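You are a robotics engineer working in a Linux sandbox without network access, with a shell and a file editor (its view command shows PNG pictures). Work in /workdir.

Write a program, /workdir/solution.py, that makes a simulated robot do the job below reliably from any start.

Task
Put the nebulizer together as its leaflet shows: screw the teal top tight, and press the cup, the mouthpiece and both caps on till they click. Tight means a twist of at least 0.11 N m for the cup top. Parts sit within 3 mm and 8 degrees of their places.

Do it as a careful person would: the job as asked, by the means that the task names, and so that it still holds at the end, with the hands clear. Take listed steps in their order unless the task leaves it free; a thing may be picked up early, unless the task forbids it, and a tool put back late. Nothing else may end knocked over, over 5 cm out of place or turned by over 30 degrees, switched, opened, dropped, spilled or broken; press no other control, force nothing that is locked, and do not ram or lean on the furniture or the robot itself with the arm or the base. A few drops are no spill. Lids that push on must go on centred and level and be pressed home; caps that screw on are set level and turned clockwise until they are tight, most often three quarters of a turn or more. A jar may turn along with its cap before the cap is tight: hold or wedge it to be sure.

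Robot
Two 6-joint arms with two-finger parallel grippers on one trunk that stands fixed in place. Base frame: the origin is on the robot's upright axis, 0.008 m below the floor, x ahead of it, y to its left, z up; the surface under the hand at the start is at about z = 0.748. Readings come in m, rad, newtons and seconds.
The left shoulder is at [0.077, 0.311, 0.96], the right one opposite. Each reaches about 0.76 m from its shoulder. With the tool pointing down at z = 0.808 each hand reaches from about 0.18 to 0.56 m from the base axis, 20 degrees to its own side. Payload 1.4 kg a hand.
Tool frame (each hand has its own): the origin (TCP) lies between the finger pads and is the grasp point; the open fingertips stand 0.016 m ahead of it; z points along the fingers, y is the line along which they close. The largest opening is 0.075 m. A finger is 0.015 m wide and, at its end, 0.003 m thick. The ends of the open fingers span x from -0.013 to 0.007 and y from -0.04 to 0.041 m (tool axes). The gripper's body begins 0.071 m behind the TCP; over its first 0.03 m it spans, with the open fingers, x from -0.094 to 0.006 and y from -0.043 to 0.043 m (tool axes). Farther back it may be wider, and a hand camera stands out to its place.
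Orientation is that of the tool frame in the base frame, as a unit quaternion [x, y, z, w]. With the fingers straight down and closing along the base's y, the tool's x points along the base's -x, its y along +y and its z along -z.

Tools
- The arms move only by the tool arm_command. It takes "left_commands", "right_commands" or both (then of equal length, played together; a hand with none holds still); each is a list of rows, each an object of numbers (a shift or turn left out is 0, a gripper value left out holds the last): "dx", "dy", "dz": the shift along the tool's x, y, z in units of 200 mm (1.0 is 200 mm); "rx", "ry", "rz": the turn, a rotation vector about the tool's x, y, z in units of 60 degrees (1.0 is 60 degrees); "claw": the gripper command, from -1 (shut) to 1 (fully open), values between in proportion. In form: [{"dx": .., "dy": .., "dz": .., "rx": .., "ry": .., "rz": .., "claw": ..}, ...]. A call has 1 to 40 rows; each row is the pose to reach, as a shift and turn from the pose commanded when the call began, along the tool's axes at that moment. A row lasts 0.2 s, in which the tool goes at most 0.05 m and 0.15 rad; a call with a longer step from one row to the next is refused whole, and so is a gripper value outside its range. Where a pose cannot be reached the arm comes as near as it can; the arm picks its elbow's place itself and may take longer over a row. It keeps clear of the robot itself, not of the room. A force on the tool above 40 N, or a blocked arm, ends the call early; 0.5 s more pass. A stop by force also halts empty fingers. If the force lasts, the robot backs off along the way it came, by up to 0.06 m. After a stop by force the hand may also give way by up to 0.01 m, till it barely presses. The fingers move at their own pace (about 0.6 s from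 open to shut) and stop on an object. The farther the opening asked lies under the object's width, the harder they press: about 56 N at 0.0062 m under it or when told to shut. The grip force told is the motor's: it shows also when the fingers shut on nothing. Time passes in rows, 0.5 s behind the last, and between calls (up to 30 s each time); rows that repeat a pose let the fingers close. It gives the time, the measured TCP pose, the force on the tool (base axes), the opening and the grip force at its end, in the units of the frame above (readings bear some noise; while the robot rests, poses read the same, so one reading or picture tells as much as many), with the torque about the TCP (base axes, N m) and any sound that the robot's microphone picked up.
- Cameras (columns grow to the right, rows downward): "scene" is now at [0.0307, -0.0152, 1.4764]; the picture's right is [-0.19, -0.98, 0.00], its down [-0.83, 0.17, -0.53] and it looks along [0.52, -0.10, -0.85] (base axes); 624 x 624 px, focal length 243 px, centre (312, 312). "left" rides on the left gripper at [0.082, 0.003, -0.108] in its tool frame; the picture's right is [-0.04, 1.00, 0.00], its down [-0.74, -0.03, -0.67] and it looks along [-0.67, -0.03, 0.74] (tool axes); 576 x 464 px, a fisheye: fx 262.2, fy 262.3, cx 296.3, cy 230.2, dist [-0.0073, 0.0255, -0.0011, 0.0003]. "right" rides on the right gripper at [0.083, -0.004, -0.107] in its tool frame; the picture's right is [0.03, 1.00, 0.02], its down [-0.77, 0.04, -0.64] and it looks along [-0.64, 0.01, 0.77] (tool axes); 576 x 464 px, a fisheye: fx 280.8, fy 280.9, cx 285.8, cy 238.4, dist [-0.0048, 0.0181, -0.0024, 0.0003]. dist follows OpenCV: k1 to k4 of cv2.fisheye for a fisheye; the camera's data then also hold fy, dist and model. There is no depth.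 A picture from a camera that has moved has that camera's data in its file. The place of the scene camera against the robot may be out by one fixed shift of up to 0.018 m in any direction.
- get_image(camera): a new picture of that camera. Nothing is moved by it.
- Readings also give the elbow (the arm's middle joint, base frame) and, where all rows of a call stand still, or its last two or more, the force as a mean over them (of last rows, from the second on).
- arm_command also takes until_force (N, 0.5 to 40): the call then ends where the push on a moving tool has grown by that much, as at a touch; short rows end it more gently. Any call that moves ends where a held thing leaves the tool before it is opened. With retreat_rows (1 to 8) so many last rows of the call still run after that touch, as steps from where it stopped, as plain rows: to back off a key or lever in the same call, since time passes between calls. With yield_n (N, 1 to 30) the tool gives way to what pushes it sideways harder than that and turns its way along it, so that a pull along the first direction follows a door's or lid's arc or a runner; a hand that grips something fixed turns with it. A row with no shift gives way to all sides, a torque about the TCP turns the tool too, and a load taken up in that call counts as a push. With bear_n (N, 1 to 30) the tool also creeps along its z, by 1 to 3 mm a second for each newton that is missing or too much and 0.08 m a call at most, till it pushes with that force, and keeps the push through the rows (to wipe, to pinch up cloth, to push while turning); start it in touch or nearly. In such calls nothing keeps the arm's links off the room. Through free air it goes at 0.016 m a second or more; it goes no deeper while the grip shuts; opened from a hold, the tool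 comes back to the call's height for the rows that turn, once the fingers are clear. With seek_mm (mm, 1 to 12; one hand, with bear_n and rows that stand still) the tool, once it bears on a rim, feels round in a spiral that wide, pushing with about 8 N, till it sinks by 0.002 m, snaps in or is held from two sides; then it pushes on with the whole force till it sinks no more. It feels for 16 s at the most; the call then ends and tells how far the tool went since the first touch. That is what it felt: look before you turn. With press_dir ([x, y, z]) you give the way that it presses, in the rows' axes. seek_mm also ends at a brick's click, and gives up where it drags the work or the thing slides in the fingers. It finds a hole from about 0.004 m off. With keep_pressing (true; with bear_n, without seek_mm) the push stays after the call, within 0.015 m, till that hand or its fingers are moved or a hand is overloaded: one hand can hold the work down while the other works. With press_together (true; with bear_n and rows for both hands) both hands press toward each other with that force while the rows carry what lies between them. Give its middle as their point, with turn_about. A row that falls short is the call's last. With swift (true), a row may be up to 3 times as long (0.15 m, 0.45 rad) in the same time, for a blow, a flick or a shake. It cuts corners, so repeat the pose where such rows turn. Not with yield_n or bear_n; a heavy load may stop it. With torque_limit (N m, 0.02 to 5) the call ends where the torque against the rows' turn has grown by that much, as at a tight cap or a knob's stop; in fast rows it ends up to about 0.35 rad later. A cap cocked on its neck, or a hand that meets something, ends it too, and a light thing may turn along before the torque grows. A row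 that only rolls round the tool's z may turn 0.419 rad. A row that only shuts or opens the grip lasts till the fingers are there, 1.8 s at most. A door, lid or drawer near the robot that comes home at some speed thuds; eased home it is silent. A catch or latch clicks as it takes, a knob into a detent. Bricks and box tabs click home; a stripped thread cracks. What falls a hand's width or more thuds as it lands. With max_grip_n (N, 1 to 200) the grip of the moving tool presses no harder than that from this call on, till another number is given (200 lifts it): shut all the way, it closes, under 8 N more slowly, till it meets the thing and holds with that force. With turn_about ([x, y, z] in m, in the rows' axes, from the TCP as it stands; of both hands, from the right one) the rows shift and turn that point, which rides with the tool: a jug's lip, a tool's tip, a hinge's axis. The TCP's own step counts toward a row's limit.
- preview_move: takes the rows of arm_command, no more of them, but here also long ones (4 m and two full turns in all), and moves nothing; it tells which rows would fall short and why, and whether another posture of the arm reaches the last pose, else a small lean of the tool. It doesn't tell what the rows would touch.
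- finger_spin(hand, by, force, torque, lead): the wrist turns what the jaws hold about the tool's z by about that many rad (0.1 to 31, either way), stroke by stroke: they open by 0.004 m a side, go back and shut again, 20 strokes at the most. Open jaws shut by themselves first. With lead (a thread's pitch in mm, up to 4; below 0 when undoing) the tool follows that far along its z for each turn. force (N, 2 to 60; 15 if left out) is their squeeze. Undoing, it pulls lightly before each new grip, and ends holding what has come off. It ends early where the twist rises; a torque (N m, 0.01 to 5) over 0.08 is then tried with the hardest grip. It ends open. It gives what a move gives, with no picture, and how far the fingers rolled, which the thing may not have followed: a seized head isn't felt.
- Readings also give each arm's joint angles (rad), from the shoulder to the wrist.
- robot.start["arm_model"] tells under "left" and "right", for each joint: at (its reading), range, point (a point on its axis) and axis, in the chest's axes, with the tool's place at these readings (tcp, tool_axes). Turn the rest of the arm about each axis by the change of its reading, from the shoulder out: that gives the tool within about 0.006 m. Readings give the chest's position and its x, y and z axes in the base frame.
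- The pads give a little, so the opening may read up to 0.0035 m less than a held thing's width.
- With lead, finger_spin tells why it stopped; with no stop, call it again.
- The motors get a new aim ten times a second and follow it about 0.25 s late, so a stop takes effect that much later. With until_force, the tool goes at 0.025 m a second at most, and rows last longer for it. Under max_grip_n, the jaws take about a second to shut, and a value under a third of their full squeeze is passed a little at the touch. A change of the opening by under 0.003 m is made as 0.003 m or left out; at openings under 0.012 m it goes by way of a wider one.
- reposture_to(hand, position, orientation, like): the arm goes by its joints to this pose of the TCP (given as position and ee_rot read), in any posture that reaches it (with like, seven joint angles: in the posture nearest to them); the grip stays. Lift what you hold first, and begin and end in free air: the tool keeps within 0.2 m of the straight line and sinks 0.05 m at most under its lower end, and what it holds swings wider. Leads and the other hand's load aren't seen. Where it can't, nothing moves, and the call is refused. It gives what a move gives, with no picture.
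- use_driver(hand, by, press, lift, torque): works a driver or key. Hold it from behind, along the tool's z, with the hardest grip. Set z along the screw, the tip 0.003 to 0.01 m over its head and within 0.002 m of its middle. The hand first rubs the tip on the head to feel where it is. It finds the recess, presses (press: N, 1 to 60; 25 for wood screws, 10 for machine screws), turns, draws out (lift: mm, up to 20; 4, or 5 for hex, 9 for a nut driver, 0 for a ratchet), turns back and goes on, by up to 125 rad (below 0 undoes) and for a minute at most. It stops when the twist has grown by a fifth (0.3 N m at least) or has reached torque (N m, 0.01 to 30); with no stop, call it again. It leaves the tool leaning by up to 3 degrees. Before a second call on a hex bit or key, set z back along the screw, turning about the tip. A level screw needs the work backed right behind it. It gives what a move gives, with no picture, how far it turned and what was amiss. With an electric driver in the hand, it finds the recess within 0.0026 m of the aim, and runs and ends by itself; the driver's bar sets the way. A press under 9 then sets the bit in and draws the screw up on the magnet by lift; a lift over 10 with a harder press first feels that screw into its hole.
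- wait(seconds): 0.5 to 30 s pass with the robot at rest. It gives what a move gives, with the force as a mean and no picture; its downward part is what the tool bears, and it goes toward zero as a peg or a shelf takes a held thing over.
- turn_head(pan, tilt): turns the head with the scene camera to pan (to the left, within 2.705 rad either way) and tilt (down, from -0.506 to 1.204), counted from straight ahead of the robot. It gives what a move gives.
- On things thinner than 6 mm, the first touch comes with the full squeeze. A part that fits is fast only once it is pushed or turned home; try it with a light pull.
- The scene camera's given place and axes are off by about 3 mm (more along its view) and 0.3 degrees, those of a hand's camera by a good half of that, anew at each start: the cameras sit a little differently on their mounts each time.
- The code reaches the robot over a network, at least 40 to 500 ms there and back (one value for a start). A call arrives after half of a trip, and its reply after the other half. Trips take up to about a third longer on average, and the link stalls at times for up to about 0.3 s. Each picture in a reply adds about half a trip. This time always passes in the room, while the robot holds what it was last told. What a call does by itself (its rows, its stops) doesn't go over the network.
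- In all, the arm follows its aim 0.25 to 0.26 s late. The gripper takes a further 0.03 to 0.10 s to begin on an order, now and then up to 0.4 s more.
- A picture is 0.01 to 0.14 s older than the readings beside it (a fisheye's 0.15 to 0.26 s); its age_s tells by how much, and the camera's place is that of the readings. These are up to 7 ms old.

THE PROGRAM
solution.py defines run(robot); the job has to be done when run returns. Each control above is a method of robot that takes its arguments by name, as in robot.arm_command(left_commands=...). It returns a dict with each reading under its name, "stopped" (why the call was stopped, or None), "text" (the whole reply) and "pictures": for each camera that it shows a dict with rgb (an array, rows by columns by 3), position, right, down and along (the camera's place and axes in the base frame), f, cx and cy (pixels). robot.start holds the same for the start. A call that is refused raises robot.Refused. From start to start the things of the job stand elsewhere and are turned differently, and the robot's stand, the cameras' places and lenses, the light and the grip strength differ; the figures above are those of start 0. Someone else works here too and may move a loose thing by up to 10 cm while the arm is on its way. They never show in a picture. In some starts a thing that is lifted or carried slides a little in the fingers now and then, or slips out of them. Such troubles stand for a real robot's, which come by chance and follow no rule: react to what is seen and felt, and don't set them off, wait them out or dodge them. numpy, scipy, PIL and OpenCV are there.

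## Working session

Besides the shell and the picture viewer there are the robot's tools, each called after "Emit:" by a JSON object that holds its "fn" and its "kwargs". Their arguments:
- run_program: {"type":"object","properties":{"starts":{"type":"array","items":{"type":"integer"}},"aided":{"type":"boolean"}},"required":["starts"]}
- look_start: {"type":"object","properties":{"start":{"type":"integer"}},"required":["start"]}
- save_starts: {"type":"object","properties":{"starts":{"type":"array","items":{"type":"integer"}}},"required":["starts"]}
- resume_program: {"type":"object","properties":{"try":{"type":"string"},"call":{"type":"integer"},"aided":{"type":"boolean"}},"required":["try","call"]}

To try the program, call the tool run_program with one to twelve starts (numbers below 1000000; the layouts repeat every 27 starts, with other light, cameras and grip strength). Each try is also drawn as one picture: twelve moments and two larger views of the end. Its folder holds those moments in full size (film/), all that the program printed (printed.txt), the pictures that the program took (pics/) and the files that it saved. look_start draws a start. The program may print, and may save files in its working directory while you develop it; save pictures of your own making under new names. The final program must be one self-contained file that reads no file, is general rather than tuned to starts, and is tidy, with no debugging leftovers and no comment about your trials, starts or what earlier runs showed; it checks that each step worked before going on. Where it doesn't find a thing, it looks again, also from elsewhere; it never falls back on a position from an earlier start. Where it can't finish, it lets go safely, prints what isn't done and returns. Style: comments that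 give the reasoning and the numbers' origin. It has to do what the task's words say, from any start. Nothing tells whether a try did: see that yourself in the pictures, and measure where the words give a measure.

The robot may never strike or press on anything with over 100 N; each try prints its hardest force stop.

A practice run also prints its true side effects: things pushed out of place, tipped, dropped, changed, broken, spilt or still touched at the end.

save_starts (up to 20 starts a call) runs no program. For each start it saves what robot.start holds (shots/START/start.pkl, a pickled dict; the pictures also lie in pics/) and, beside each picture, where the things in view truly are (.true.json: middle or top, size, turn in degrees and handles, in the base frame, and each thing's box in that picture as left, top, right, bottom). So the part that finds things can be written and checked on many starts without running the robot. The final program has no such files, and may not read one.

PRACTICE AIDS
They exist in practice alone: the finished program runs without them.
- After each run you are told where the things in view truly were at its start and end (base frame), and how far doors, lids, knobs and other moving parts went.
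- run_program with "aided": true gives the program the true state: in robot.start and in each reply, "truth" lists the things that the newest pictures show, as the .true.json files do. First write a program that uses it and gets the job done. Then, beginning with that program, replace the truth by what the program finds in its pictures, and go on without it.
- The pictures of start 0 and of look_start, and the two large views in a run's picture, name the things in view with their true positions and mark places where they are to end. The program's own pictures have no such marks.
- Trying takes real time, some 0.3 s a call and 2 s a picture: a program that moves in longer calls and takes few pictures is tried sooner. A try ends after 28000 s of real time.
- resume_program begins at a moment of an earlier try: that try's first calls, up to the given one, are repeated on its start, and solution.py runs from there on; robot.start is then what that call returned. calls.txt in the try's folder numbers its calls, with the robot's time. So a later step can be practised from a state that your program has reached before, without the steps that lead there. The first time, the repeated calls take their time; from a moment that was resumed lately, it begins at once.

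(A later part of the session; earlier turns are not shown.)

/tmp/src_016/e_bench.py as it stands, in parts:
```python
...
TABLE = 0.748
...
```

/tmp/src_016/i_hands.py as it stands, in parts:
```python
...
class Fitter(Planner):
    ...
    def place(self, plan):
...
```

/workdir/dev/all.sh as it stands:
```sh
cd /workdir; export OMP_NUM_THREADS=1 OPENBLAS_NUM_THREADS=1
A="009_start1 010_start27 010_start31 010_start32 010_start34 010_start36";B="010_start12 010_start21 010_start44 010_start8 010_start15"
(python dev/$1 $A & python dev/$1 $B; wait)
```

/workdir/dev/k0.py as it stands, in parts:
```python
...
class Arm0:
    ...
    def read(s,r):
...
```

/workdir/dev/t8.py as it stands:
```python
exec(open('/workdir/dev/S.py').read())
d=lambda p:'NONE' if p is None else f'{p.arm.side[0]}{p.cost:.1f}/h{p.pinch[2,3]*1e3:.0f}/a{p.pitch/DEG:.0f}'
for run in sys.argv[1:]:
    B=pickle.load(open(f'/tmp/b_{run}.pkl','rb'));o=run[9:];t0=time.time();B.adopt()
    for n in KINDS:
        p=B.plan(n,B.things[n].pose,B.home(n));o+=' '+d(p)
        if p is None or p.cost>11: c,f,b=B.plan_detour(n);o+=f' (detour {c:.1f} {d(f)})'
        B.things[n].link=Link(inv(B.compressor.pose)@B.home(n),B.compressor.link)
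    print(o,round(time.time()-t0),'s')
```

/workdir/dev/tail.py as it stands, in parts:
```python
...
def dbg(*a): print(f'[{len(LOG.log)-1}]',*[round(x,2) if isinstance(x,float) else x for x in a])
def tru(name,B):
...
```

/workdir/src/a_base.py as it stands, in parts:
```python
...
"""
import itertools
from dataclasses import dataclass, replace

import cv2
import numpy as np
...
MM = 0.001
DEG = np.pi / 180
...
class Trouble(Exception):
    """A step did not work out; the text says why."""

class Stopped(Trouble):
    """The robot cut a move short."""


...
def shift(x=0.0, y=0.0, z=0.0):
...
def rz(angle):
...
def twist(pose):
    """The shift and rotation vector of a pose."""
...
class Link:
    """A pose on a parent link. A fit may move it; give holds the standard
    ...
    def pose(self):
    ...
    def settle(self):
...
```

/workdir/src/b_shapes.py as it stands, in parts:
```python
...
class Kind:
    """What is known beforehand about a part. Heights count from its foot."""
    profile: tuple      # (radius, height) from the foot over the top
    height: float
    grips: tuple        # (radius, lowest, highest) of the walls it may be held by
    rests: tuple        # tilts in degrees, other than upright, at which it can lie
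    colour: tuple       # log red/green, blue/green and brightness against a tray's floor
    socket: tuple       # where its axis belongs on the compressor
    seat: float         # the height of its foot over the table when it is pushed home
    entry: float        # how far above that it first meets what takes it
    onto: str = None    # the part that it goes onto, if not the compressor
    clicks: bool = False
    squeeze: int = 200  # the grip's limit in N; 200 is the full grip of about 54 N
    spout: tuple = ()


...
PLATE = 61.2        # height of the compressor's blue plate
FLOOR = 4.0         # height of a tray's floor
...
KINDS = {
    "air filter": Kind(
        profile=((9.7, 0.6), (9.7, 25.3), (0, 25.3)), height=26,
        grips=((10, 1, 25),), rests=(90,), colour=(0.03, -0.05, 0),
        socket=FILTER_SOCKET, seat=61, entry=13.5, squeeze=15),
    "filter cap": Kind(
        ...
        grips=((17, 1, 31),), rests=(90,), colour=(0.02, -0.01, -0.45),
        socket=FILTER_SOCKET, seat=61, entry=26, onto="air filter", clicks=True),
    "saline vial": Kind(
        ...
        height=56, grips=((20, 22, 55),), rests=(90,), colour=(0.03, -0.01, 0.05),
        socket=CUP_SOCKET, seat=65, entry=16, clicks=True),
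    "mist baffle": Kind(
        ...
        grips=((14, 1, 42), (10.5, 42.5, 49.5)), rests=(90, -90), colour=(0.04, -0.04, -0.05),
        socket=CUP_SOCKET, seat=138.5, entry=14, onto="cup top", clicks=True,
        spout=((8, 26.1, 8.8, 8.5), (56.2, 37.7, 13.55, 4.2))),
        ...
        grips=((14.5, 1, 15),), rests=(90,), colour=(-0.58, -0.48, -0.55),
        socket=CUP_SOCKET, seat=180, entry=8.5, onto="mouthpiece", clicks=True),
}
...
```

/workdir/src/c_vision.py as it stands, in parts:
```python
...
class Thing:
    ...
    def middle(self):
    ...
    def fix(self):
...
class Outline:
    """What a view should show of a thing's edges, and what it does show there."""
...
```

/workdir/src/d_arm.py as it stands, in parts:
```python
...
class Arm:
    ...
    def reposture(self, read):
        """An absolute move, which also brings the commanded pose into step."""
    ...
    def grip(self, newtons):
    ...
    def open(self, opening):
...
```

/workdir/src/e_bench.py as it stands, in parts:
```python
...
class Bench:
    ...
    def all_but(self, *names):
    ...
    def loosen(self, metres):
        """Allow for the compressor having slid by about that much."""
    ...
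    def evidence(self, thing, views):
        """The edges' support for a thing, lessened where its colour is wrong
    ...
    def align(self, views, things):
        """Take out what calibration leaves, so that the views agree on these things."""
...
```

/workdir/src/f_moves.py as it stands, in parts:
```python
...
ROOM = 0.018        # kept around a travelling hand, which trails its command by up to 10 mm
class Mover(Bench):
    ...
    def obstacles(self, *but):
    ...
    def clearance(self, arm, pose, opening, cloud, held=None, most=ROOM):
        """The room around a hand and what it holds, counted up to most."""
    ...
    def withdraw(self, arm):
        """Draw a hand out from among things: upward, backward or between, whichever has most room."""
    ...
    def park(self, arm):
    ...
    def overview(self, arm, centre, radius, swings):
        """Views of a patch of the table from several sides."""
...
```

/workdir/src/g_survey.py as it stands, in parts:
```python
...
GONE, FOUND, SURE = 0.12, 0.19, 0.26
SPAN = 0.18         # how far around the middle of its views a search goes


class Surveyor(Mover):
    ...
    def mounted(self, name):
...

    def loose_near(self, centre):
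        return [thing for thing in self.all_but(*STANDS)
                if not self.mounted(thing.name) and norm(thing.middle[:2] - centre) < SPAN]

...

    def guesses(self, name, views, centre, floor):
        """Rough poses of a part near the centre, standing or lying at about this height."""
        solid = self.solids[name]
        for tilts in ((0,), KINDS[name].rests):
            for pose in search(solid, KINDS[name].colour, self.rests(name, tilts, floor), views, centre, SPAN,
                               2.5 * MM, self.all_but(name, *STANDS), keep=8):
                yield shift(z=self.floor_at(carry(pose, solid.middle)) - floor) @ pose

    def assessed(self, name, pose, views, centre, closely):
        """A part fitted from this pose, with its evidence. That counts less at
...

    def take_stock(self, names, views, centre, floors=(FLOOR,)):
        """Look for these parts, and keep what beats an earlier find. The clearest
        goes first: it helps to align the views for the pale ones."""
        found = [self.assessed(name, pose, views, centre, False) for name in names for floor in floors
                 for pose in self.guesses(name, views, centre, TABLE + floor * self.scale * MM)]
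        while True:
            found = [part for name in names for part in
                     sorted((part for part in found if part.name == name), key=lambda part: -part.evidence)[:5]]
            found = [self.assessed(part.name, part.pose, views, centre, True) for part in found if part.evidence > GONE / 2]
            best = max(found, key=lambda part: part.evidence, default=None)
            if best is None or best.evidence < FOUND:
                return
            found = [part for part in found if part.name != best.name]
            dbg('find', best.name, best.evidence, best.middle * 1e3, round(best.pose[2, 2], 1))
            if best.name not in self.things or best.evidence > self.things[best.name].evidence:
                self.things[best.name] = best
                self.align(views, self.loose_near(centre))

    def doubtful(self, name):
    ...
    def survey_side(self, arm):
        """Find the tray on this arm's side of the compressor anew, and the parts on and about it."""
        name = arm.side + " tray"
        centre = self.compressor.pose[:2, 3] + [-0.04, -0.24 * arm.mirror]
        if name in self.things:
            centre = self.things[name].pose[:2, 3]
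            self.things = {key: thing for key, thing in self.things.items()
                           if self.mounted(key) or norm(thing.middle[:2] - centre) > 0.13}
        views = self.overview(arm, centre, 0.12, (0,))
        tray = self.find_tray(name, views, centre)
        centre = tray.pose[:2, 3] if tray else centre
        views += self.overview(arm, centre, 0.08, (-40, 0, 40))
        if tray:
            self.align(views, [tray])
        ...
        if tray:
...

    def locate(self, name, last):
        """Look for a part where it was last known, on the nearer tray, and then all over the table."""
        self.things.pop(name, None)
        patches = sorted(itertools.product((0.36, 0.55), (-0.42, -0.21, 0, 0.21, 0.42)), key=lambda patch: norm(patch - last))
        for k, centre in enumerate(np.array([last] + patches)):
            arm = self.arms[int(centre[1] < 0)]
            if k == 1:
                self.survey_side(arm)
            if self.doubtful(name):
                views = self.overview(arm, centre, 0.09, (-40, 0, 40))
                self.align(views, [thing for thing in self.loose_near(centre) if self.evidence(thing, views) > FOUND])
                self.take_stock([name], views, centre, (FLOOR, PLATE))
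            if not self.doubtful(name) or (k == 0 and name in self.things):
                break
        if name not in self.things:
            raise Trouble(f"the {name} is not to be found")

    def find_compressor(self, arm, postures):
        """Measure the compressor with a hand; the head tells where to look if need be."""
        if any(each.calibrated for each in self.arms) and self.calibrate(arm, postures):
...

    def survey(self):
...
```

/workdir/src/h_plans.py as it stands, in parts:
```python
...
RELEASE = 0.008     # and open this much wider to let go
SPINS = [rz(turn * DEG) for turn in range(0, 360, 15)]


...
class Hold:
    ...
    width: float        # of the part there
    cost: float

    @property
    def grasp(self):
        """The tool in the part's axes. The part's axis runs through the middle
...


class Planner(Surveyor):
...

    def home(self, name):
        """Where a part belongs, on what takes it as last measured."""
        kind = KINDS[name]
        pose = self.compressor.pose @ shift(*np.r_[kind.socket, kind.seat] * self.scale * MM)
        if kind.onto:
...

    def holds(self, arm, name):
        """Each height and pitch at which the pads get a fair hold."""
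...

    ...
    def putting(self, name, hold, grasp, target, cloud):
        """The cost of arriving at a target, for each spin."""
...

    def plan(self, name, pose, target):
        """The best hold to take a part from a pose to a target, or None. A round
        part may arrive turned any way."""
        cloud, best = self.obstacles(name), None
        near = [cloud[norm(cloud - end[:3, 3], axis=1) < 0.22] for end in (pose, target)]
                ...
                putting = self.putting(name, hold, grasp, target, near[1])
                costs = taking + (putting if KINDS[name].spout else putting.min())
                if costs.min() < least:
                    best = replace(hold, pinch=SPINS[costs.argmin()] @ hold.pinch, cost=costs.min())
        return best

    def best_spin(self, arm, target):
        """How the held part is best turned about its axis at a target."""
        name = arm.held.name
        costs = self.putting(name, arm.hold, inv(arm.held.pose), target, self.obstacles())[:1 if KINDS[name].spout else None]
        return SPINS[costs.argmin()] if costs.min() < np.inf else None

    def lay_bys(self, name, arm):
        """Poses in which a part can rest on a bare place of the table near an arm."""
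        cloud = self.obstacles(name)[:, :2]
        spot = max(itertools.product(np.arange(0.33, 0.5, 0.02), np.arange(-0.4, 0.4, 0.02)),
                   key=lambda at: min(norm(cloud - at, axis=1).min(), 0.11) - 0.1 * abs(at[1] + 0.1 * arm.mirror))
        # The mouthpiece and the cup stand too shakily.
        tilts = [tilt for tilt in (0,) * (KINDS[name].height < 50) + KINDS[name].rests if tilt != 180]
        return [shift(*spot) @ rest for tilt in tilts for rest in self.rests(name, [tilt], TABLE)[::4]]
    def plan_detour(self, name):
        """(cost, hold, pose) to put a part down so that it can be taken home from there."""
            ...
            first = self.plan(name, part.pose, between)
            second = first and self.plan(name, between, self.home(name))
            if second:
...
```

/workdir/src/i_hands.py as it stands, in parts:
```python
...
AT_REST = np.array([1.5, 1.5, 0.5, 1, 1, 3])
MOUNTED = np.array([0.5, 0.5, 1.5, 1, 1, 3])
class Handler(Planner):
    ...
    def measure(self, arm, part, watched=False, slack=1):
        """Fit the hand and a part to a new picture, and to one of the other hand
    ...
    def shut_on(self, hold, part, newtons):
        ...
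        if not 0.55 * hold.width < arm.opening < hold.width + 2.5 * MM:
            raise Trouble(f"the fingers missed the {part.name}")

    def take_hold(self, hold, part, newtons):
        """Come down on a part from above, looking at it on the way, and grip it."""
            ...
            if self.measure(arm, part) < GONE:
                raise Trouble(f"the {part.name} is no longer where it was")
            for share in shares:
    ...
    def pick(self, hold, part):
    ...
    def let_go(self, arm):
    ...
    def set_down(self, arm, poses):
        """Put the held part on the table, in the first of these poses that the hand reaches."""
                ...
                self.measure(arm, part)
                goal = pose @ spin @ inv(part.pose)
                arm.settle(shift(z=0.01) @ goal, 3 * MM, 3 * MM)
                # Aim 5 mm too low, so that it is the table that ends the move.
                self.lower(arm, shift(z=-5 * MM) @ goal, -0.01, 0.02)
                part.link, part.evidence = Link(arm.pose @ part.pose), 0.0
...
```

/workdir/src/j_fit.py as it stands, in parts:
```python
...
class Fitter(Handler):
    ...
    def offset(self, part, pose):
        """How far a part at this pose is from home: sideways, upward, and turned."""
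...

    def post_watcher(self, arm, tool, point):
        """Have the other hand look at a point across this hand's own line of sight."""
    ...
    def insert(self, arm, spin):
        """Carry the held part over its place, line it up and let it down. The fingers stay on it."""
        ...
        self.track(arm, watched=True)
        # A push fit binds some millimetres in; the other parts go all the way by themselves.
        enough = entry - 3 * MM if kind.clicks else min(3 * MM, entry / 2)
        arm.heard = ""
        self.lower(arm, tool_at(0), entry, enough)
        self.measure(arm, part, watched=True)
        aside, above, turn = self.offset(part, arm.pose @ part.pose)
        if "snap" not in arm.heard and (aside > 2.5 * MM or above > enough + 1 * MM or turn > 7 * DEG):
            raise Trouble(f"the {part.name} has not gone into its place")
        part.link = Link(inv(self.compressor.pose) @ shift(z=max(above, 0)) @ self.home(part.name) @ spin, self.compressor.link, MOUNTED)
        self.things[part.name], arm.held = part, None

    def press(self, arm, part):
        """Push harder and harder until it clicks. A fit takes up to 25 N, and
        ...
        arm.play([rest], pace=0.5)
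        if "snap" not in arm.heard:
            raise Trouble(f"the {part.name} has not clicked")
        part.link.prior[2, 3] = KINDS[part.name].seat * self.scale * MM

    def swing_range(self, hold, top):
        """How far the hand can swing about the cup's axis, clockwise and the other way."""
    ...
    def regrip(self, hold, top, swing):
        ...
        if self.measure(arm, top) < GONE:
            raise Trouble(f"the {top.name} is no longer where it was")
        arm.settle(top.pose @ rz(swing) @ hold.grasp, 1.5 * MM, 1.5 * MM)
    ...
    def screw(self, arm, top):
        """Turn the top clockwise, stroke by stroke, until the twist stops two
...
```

```bash
cd /workdir; for r in 015_start34 015_start44 016_start15; do grep -E '==| p[0-9]+ |snap' runs/$r/printed.txt | sed 's/\[[^]]*\]//g;s/tilt.*foot//;s/tilt.*//;s/None//' | tr -s ' ' | tr '\n' ' '; echo; done
python - <<'E'
import sys;sys.path.insert(0,'/workdir/dev');from ed import *
ed('b_shapes.py','    clicks: bool = False\n','    bind: float = 0.0   # how far above it a push fit has to be pressed from; 0 for other parts\n',
'onto="air filter", clicks=True','onto="air filter", bind=3','entry=16, clicks=True','entry=16, bind=4','onto="cup top", clicks=True','onto="cup top", bind=9','onto="mouthpiece", clicks=True','onto="mouthpiece", bind=2')
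ed('h_plans.py','''    def plan(self, name, pose, target):
        """The best hold to take a part from a pose to a target, or None. A round
        part may arrive turned any way."""
''','''    def leeway(self, name, roughly):
        """The spins by which a part may arrive turned: any for a round part, and
        up to a quarter turn for the mouthpiece if it is to be taken anew there."""
        return range(24) if not KINDS[name].spout else range(-6, 7) if roughly else [0]

    def plan(self, name, pose, target, roughly=False):
        """The best hold to take a part from a pose to a target, or None."""
''','(putting if KINDS[name].spout else putting.min())','np.min([np.roll(putting, k) for k in self.leeway(name, roughly)], 0)',
'cost=costs.min())','cost=costs.min(), roughly=roughly)','''    cost: float

''','''    cost: float
    roughly: bool = False   # fit to set the part in its place, but not to make it fast

''','''self.obstacles())[:1 if KINDS[name].spout else None]
        return SPINS[costs.argmin()] if costs.min() < np.inf else None
''','''self.obstacles())
        best = min(self.leeway(name, arm.hold.roughly), key=lambda k: costs[k])
        return SPINS[best] if costs[best] < np.inf else None

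    def plan_home(self, name, pose):
        """A part that lies can only be held sidelong, which is no hold to press
        or screw with. It is set in its place first and then taken from above."""
        roughly = pose[2, 2] < 0.8
        return self.plan(name, pose, self.home(name, roughly), roughly)
''','first and self.plan(name, between, self.home(name))','first and self.plan_home(name, between)',
'''    def home(self, name):
        """Where a part belongs, on what takes it as last measured."""''','''    def home(self, name, roughly=False):
        """Where a part belongs, on what takes it as last measured; roughly, before it is pressed."""''','kind.socket, kind.seat]','kind.socket, kind.seat + roughly * kind.bind]')
ed('/workdir/dev/t8.py','B.plan(n,B.things[n].pose,B.home(n))','B.plan_home(n,B.things[n].pose)')
E
dev/all.sh t8.py | awk '{print $1,$5,$8,$9,$10,$11}'
```

```text
 == air filter left 21.0  == filter cap left 14.0  p5 61.3   p10 61.3   p15 61.3   !144   p20 60.3   == saline vial left 7.0  == medicine cup right 21.0  p5 65.6   p10 65.6   !253   p15 64.5   == mist baffle left 28.0 
 == air filter left 21.0  == filter cap left 21.0  p5 62.3   p10 61.4   p15 61.4   !144   p20 60.5   == saline vial left 14.0  == medicine cup right 14.0  p5 66.2   p10 65.2   !243   p15 65.2   == mist baffle left 35.0  == cup top right 21.0  == mouthpiece right 21.0 
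 == medicine cup right 42.0  p5 67.1   p10 66.1   p15 65.2   !93   p20 64.2   == mist baffle left 42.0  == cup top right 42.0  == mouthpiece right 49.0  p5 147.7   p10 142.9   p15 141.9   !437   p20 139.0   == valve cap right 49.0  p5 181.2   p10 180.3   !489   p15 179.3  
12 r8.3/h27/a-63 r6.8/h12/a-56 r4.5/h15/a28 20 s
21 r5.6/h29/a-42 r5.9/h42/a28 r5.0/h14/a28 17 s
44 r3.1/h35/a21 r4.9/h40/a28 r4.6/h15/a28 22 s
8 r3.1/h31/a21 r4.7/h37/a28 r5.4/h17/a35 18 s
15 r3.7/h31/a42 r5.7/h45/a49 r5.3/h15/a49 19 s
1 r8.6/h42/a84 r5.8/h42/a28 r4.9/h14/a28 17 s
27 r5.7/h34/a-49 r5.1/h39/a28 r5.3/h14/a28 18 s
31 r5.9/h32/a-35 r5.1/h39/a42 r5.7/h17/a42 18 s
32 r3.3/h30/a28 r10.7/h9/a-70 r5.1/h14/a35 18 s
34 r3.2/h30/a21 r6.5/h9/a-63 r4.9/h12/a28 19 s
36 r5.9/h38/a84 r5.4/h39/a42 r5.7/h17/a42 18 s
```

```bash
cd /workdir; python - <<'E'
import sys;sys.path.insert(0,'/workdir/dev');from ed import *
ed('a_base.py','''class Stopped(''','''class Missing(Trouble):
    """A part is not where it was thought to be."""


class Stopped(''')
s=open('src/h_plans.py').read();i=s.index('    def home(');j=s.index('    def holds(');home=s[i:j];cut('h_plans.py','    def home(','    def holds(','')
ed('h_plans.py','SPINS = [rz(turn * DEG) for turn in range(0, 360, 15)]\n','')
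ed('g_survey.py','''a search goes
''','''a search goes
SPINS = [rz(turn * DEG) for turn in range(0, 360, 15)]
''','    def loose_near(',home+'    def loose_near(','''    def guesses(self, name, views, centre, floor):
        """Rough poses of a part near the centre, standing or lying at about this height."""
        solid = self.solids[name]
''','''    def guesses(self, name, views, centre, level):
        """Rough poses of a part near the centre, standing or lying at about this level (mm)."""
        solid, floor = self.solids[name], TABLE + level * self.scale * MM
        if level == PLATE:
            for sunk, spin in itertools.product((0, 4, 8), SPINS if KINDS[name].spout else SPINS[:1]):
                yield shift(z=-sunk * MM) @ self.home(name, roughly=True) @ spin
''','floors=(FLOOR,)','levels=(FLOOR,)','''for floor in floors
                 for pose in self.guesses(name, views, centre, TABLE + floor * self.scale * MM)]''','''for level in levels
                 for pose in self.guesses(name, views, centre, level)]''','- centre) > 0.13}','- centre) > SPAN}')
cut('g_survey.py','    def locate(','    def find_compressor(','''    def locate(self, name, last):
        """Look for a part near where it was last known, and then all over the table."""
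        self.things.pop(name, None)
        for arm in self.arms:
            tray = self.things.get(arm.side + " tray")
            if tray is None or norm(tray.middle[:2] - last) < 0.13:
                self.survey_side(arm)
        first = self.things[name].middle[:2] if name in self.things else last
        patches = sorted(itertools.product((0.36, 0.55), (-0.42, -0.21, 0, 0.21, 0.42)), key=lambda patch: norm(patch - last))
        for k, centre in enumerate(np.array([first] + patches)):
            if not self.doubtful(name) or (k == 1 and name in self.things and norm(self.things[name].middle[:2] - first) < 0.03):
                break
            views = self.overview(self.arms[int(centre[1] < 0)], centre, 0.09, (-40, 0, 40))
            self.align(views, [thing for thing in self.loose_near(centre) if thing.name != name])
            self.take_stock([name], views, centre, (FLOOR, PLATE))
        if name not in self.things:
            raise Trouble(f"the {name} is not to be found")

''')
ed('i_hands.py','raise Trouble(f"the fingers missed','raise Missing(f"the fingers missed','raise Trouble(f"the {part.name} is no longer','raise Missing(f"the {part.name} is no longer',
'''                goal = pose @ spin @ inv(part.pose)
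                arm.settle(shift(z=0.01) @ goal, 3 * MM, 3 * MM)
''','','shift(z=-5 * MM) @ goal, -0.01, 0.02)','shift(z=-5 * MM) @ pose @ spin @ inv(part.pose), -0.01, 0.05)')
ed('j_fit.py','raise Trouble(f"the {top.name} is no longer','raise Missing(f"the {top.name} is no longer',
'''        # A push fit binds some millimetres in; the other parts go all the way by themselves.
        enough = entry - 3 * MM if kind.clicks else min(3 * MM, entry / 2)
''','''        enough = min(kind.bind * self.scale + 3, (kind.bind + kind.entry) * self.scale / 2) * MM
''','''part, arm.pose @ part.pose)
''','''part, arm.pose @ part.pose @ inv(spin))
''','''        part.link = Link(inv(self.compressor.pose) @ shift(z=max(above, 0)) @ self.home(part.name) @ spin, self.compressor.link, MOUNTED)
        self.things[part.name], arm.held = part, None
''','''        self.mount(part, shift(z=max(above, 0)) @ self.home(part.name) @ spin)
        arm.held = None
''','''    def post_watcher(''','''    def mount(self, part, pose):
        """Count a part as sitting on the compressor from now on."""
        part.link = Link(inv(self.compressor.pose) @ pose, self.compressor.link, MOUNTED)
        self.things[part.name] = part

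    def post_watcher(''')
E
cat > src/z_run.py <<'E'


# ---------------------------------------------------------------------- the job

ATTEMPTS = 9        # for each step
AWKWARD = 11.0      # a hold's cost from which it may pay to lay the part down in between


class Job(Fitter):
    """The leaflet's steps, each checked, and taken up again after trouble."""

    def __init__(self, robot):
        super().__init__(robot)
        self.fast = set()           # the parts that have clicked or are screwed tight
        self.done = set()
        self.last_seen = dict.fromkeys(KINDS, np.array([0.45, 0.0]))    # at first, the middle of the reach
        self.tried = Counter()

    def resync(self, arm):
        if not arm.in_step:
            before = arm.read  #DEV
            arm.reposture(arm.read)
            dbg('resync', twist(inv(before) @ arm.read) * np.repeat([1e3, 1 / DEG], 3))

    def find(self, name):
        """Make sure where a part is; it may turn out to be in its place."""
        if self.doubtful(name):
            self.locate(name, self.things[name].middle[:2] if name in self.things else self.last_seen[name])
            part = self.things[name]
            aside, above, turn = self.offset(part, part.pose)
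            if aside < 3 * MM and -0.012 < above < (KINDS[name].bind + 3) * MM and turn < 7 * DEG:
                self.mount(part, part.pose)
            else:
                self.fast.discard(name)
        return self.things[name]

    def fetch(self, part):
        """Take a part so that it can go home, and return the arm; or else lay it down handier."""
        hold = self.plan_home(part.name, part.pose)
        dbg('==', part.name, hold and (hold.arm.side, round(hold.pitch / DEG), round(float(hold.pinch[2, 3] * 1e3)), round(float(hold.cost), 1)))
        if hold is None or (hold.cost > AWKWARD and not self.tried["detour"]):
            self.tried["detour"] += 1
            cost, first, between = self.plan_detour(part.name)
            dbg('detour', cost)
            if cost < (hold.cost if hold else np.inf):
                self.pick(first, part)
                return self.set_down(first.arm, [between] + self.lay_bys(part.name, first.arm))
        if hold is None:
            raise Missing(f"the {part.name} cannot be taken as it seems to lie")
        self.pick(hold, part)
        return hold.arm

    def bring(self, arm):
        """Put the held part in its place. True if the same hold will do to finish the step."""
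        part, roughly = arm.held, arm.hold.roughly
        spin = self.best_spin(arm, self.home(part.name, roughly))
        self.tried["insert"] += 1
        if spin is None or self.tried["insert"] % 4 == 0:
            self.set_down(arm, self.lay_bys(part.name, arm))
            return False
        self.insert(arm, spin)
        if roughly and "snap" not in arm.heard:
            self.let_go(arm)
            self.measure(arm, part, watched=True)
            if KINDS[part.name].spout:
                part.fix()
                part.evidence = SURE
            return False
        return True

    def make_fast(self, arm, part):
        if part.name == "cup top":
            return self.screw(arm, part)
        self.tried["press"] += 1
        if not self.press(arm, part):
            # The next attempt grips it anew; every second one also lifts it off.
            if self.tried["press"] % 2 == 0:
                part.fix()
            raise Trouble(f"the {part.name} has not clicked")

    def advance(self, name):
        """One attempt at a step, from whatever state the last one left."""
        arm = next((arm for arm in self.arms if arm.held), None)
        part = arm.held if arm else self.find(name)
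        watched = not self.mounted(name)
        if watched:
            arm = arm or self.fetch(part)
            if not (arm and self.bring(arm)):
                return
        if name not in self.fast and (KINDS[name].bind or name == "cup top"):
            if not arm:
                hold = self.plan(name, part.pose, self.home(name))
                if hold is None:
                    raise Missing(f"the {name} cannot be reached")
                arm, hold.arm.heard = hold.arm, ""
                self.take_hold(hold, part, KINDS[name].squeeze)
            self.make_fast(arm, part)
            self.fast.add(name)
        if arm:
            self.let_go(arm)
            self.resync(arm)
            if self.measure(arm, part, watched and name != "cup top") < GONE:
                raise Missing(f"the {name} has not stayed in its place")
        self.done.add(name)

    def get_clear(self):
        """Let go of what is not carried, draw the hands away and bring them into step."""
        for arm in self.arms:
            part, arm.held = arm.held, None
            if part:
                self.last_seen[part.name] = arm.pose[:2, 3]
                with suppress(Stopped):
                    arm.grip(KINDS[part.name].squeeze)
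                arm.held = part if arm.opening > 0.4 * arm.hold.width else None
            if arm.hold and not arm.held:
                self.let_go(arm)
            elif self.clearance(arm, arm.pose, arm.opening, self.obstacles(), arm.held) < ROOM:
                self.withdraw(arm)
            self.resync(arm)

    def step(self, name):
        """Work at a step until it is done or the attempts are used up."""
        self.tried.clear()
        troubled = False
        for _ in range(ATTEMPTS):
            try:
                if troubled:
                    self.get_clear()
                    self.loosen(0.005)
                    self.find_compressor(min(self.arms, key=lambda arm: (bool(arm.held), abs(arm.pose[1, 3]))), 1)
                    troubled = False
                self.advance(name)
            except (Trouble, self.robot.Refused) as why:
                print(f"{name}: {why}")
                dbg('TROUBLE', _tb.extract_tb(why.__traceback__)[-2].name)
                troubled = True
                if isinstance(why, Missing) and name in self.things:
                    self.things[name].fix()
                    self.things[name].evidence = 0.0
            if name in self.done:
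                return
        raise Trouble(f"the {name} could not be fitted")

    def inspect(self):
        """A last look at the whole: a part that should show and does not is to do again."""
        views = self.overview(self.arms[1], self.compressor.pose[:2, 3], 0.15, (-25, 15))
        fitted = [thing for thing in self.all_but() if self.mounted(thing.name)]
        self.align(views, [])
        for part in fitted[1:]:
            shown = np.mean([Outline(view, part, fitted).share for view in views])
            dbg('inspect', part.name, shown, self.evidence(part, views), tru(part.name, self))
            if shown > 0.4 and self.assessed(part.name, part.pose, views, part.middle[:2], True, False).evidence < GONE / 2:
                self.last_seen[part.name] = self.things.pop(part.name).middle[:2]
                self.done.discard(part.name)

    def assemble(self):
        self.survey()
        for _ in range(3):
            for name in KINDS:
                if name not in self.done:
                    self.step(name)
            self.inspect()
            if len(self.done) == len(KINDS):
                return

    def stand_back(self):
        self.get_clear()
        for arm in self.arms:
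            if arm.held:
                self.set_down(arm, self.lay_bys(arm.held.name, arm))
        for arm in self.arms:
            self.park(arm)


def run(robot):
    job = Job(robot)
    for stage in (job.assemble, job.stand_back):
        try:
            stage()
        except (Trouble, robot.Refused) as why:
            print(f"Stopped: {why}")
    left = [name for name in KINDS if name not in job.done]
    print("Not done: " + ", ".join(left) if left else "The nebulizer is assembled.")
E
python - <<'E'
import sys;sys.path.insert(0,'/workdir/dev');from ed import *
ed('a_base.py','import itertools\n','import itertools\nfrom collections import Counter\nfrom contextlib import suppress\n')
ed('j_fit.py','''        if "snap" not in arm.heard:
            raise Trouble(f"the {part.name} has not clicked")
        part.link.prior[2, 3] = KINDS[part.name].seat * self.scale * MM
''','''        part.link.prior[2, 3] = KINDS[part.name].seat * self.scale * MM
        return "snap" in arm.heard
''')
ed('z_run.py','self.assessed(part.name, part.pose, views, part.middle[:2], True, False).evidence < GONE / 2','self.evidence(self.fitted(part.name, part.pose, views, AT_REST), views) < GONE / 2')
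E
dev/mk.sh
```

```text
2012 solution.py
```

Emit:
{"fn": "run_program", "kwargs": {"starts": [44,34,27,15], "aided": true}}

```text
start 44: the program ran to its end; ended at 751 s after 473 calls; force stops 0; side effects: none; picture: runs/017_start44/film.png
truly, at the start (base frame, m): nebulizer compressor middle [0.508, -0.014, 0.786], turned -99.0 degrees; air filter middle [0.501, 0.184, 0.761], turned -88.0 degrees; saline vial middle [0.509, 0.329, 0.77], turned 86.0 degrees; mist baffle middle [0.579, 0.231, 0.772], turned 150.0 degrees; filter cap middle [0.499, 0.291, 0.764], turned 65.0 degrees; medicine cup middle [0.422, -0.149, 0.777], turned -51.0 degrees; cup top middle [0.44, -0.345, 0.765], turned -24.0 degrees; mouthpiece middle [0.5, -0.25, 0.774], turned 169.0 degrees; valve cap middle [0.509, -0.179, 0.756], turned 155.0 degrees; nebulizer cup tray middle [0.464, -0.222, 0.754], turned -101.0 degrees; nebulizer filter tray middle [0.538, 0.231, 0.752], turned -88.0 degrees
truly, at the end (base frame, m): nebulizer compressor middle [0.508, -0.014, 0.786], turned -99.0 degrees; saline vial middle [0.488, 0.05, 0.835], turned 37.0 degrees; mist baffle middle [0.509, -0.066, 0.861], turned 126.0 degrees; filter cap middle [0.545, 0.041, 0.825], turned -2.0 degrees; medicine cup middle [0.509, -0.066, 0.843], turned -60.0 degrees; cup top middle [0.509, -0.066, 0.885], turned -141.0 degrees; mouthpiece middle [0.487, -0.063, 0.918], turned -98.0 degrees; valve cap middle [0.509, -0.066, 0.945], turned 162.0 degrees; nebulizer cup tray middle [0.461, -0.222, 0.754], turned -102.0 degrees; nebulizer filter tray middle [0.538, 0.231, 0.752], turned -88.0 degrees

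start 34: the program ran to its end; ended at 726 s after 465 calls; force stops 1, the hardest at 40 N; side effects: neb mouthpiece is still touched; picture: runs/017_start34/film.png
truly, at the start (base frame, m): nebulizer compressor middle [0.503, -0.004, 0.789], turned -82.0 degrees; air filter middle [0.427, 0.236, 0.766], turned -142.0 degrees; saline vial middle [0.514, 0.27, 0.778], turned 85.0 degrees; mist baffle middle [0.491, 0.202, 0.776], turned -53.0 degrees; filter cap middle [0.477, 0.282, 0.769], turned 114.0 degrees; medicine cup middle [0.456, -0.196, 0.781], turned 88.0 degrees; cup top middle [0.48, -0.256, 0.774], turned 83.0 degrees; mouthpiece middle [0.55, -0.239, 0.767], turned -92.0 degrees; valve cap middle [0.563, -0.157, 0.761], turned 131.0 degrees; nebulizer filter tray middle [0.473, 0.234, 0.759], turned -97.0 degrees; nebulizer cup tray middle [0.517, -0.228, 0.76], turned -84.0 degrees
truly, at the end (base frame, m): nebulizer compressor middle [0.503, -0.004, 0.789], turned -82.0 degrees; saline vial middle [0.468, 0.046, 0.834], turned 47.0 degrees; mist baffle middle [0.517, -0.049, 0.857], turned -87.0 degrees; filter cap middle [0.521, 0.054, 0.825], turned 92.0 degrees; medicine cup middle [0.517, -0.049, 0.841], turned 98.0 degrees; cup top middle [0.517, -0.049, 0.879], turned 163.0 degrees; mouthpiece middle [0.331, -0.107, 0.804], turned 19.0 degrees; valve cap middle [0.564, -0.153, 0.761], turned 129.0 degrees; nebulizer cup tray middle [0.516, -0.223, 0.76], turned -85.0 degrees; nebulizer filter tray middle [0.467, 0.234, 0.759], turned -95.0 degrees; nebulizer leaflet middle [0.739, 0.057, 0.882], turned -77.0 degrees

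start 27: the program ran to its end; ended at 839 s after 505 calls; force stops 0; side effects: none; picture: runs/017_start27/film.png
truly, at the start (base frame, m): nebulizer compressor middle [0.518, -0.033, 0.786], turned -111.0 degrees; air filter middle [0.499, 0.211, 0.764], turned 72.0 degrees; saline vial middle [0.566, 0.278, 0.775], turned 14.0 degrees; mist baffle middle [0.572, 0.175, 0.773], turned 88.0 degrees; filter cap middle [0.487, 0.273, 0.766], turned 80.0 degrees; medicine cup middle [0.42, -0.24, 0.771], turned -27.0 degrees; cup top middle [0.429, -0.293, 0.771], turned -159.0 degrees; mouthpiece middle [0.502, -0.264, 0.775], turned -178.0 degrees; valve cap middle [0.488, -0.187, 0.759], turned 169.0 degrees; nebulizer cup tray middle [0.465, -0.247, 0.757], turned -88.0 degrees; nebulizer filter tray middle [0.532, 0.221, 0.756], turned -96.0 degrees
truly, at the end (base frame, m): nebulizer compressor middle [0.518, -0.033, 0.786], turned -111.0 degrees; saline vial middle [0.512, 0.026, 0.829], turned -19.0 degrees; mist baffle middle [0.509, -0.078, 0.851], turned 82.0 degrees; filter cap middle [0.559, 0.008, 0.82], turned 43.0 degrees; medicine cup middle [0.509, -0.078, 0.835], turned -62.0 degrees; cup top middle [0.509, -0.078, 0.872], turned -96.0 degrees; mouthpiece middle [0.491, -0.07, 0.902], turned -111.0 degrees; valve cap middle [0.509, -0.077, 0.925], turned 129.0 degrees; nebulizer cup tray middle [0.458, -0.241, 0.757], turned -92.0 degrees; nebulizer filter tray middle [0.528, 0.222, 0.756], turned -95.0 degrees

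start 15: the program ran to its end; ended at 931 s after 611 calls; force stops 0; side effects: none; picture: runs/017_start15/film.png
truly, at the start (base frame, m): nebulizer compressor middle [0.548, 0.054, 0.785], turned -68.0 degrees; air filter middle [0.451, 0.233, 0.761], turned 168.0 degrees; saline vial middle [0.508, 0.346, 0.774], turned -2.0 degrees; mist baffle middle [0.499, 0.25, 0.772], turned -55.0 degrees; filter cap middle [0.534, 0.286, 0.764], turned 103.0 degrees; medicine cup middle [0.503, -0.143, 0.778], turned -139.0 degrees; cup top middle [0.531, -0.331, 0.765], turned -40.0 degrees; mouthpiece middle [0.581, -0.201, 0.773], turned -176.0 degrees; valve cap middle [0.558, -0.138, 0.756], turned 130.0 degrees; nebulizer filter tray middle [0.478, 0.289, 0.753], turned -100.0 degrees; nebulizer cup tray middle [0.541, -0.184, 0.755], turned -86.0 degrees
truly, at the end (base frame, m): nebulizer compressor middle [0.548, 0.054, 0.785], turned -69.0 degrees; saline vial middle [0.5, 0.097, 0.832], turned -38.0 degrees; mist baffle middle [0.573, 0.011, 0.857], turned -77.0 degrees; filter cap middle [0.551, 0.117, 0.823], turned 129.0 degrees; medicine cup middle [0.573, 0.011, 0.839], turned -138.0 degrees; cup top middle [0.573, 0.011, 0.88], turned 69.0 degrees; mouthpiece middle [0.553, 0.004, 0.912], turned -71.0 degrees; valve cap middle [0.574, 0.011, 0.937], turned 153.0 degrees; nebulizer filter tray middle [0.478, 0.289, 0.753], turned -100.0 degrees; nebulizer cup tray middle [0.537, -0.184, 0.755], turned -84.0 degrees
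```

```bash
cd /workdir; ls; ls runs | tail -12; cat dev/p.sh; wc -l src/*.py
```

```text
dev
pics
runs
shots
solution.py
src
start0
013_start34
014_start34
015_start15
015_start34
015_start44
016_start15
016_start34
016_start44
017_start15
017_start27
017_start34
017_start44
#!/bin/bash
# p.sh RUN START : the printed text, squeezed
grep -v '^ *$' /workdir/runs/$(printf %03d $((10#$1)))_start$2/printed.txt | sed 's/  */ /g;s/\[ /[/g;s/ \]/]/g' | cut -c1-${3:-170}
  246 src/a_base.py
  135 src/b_shapes.py
  311 src/c_vision.py
  201 src/d_arm.py
  234 src/e_bench.py
  139 src/f_moves.py
  140 src/g_survey.py
  115 src/h_plans.py
  128 src/i_hands.py
  140 src/j_fit.py
  183 src/z_run.py
 1972 total
```

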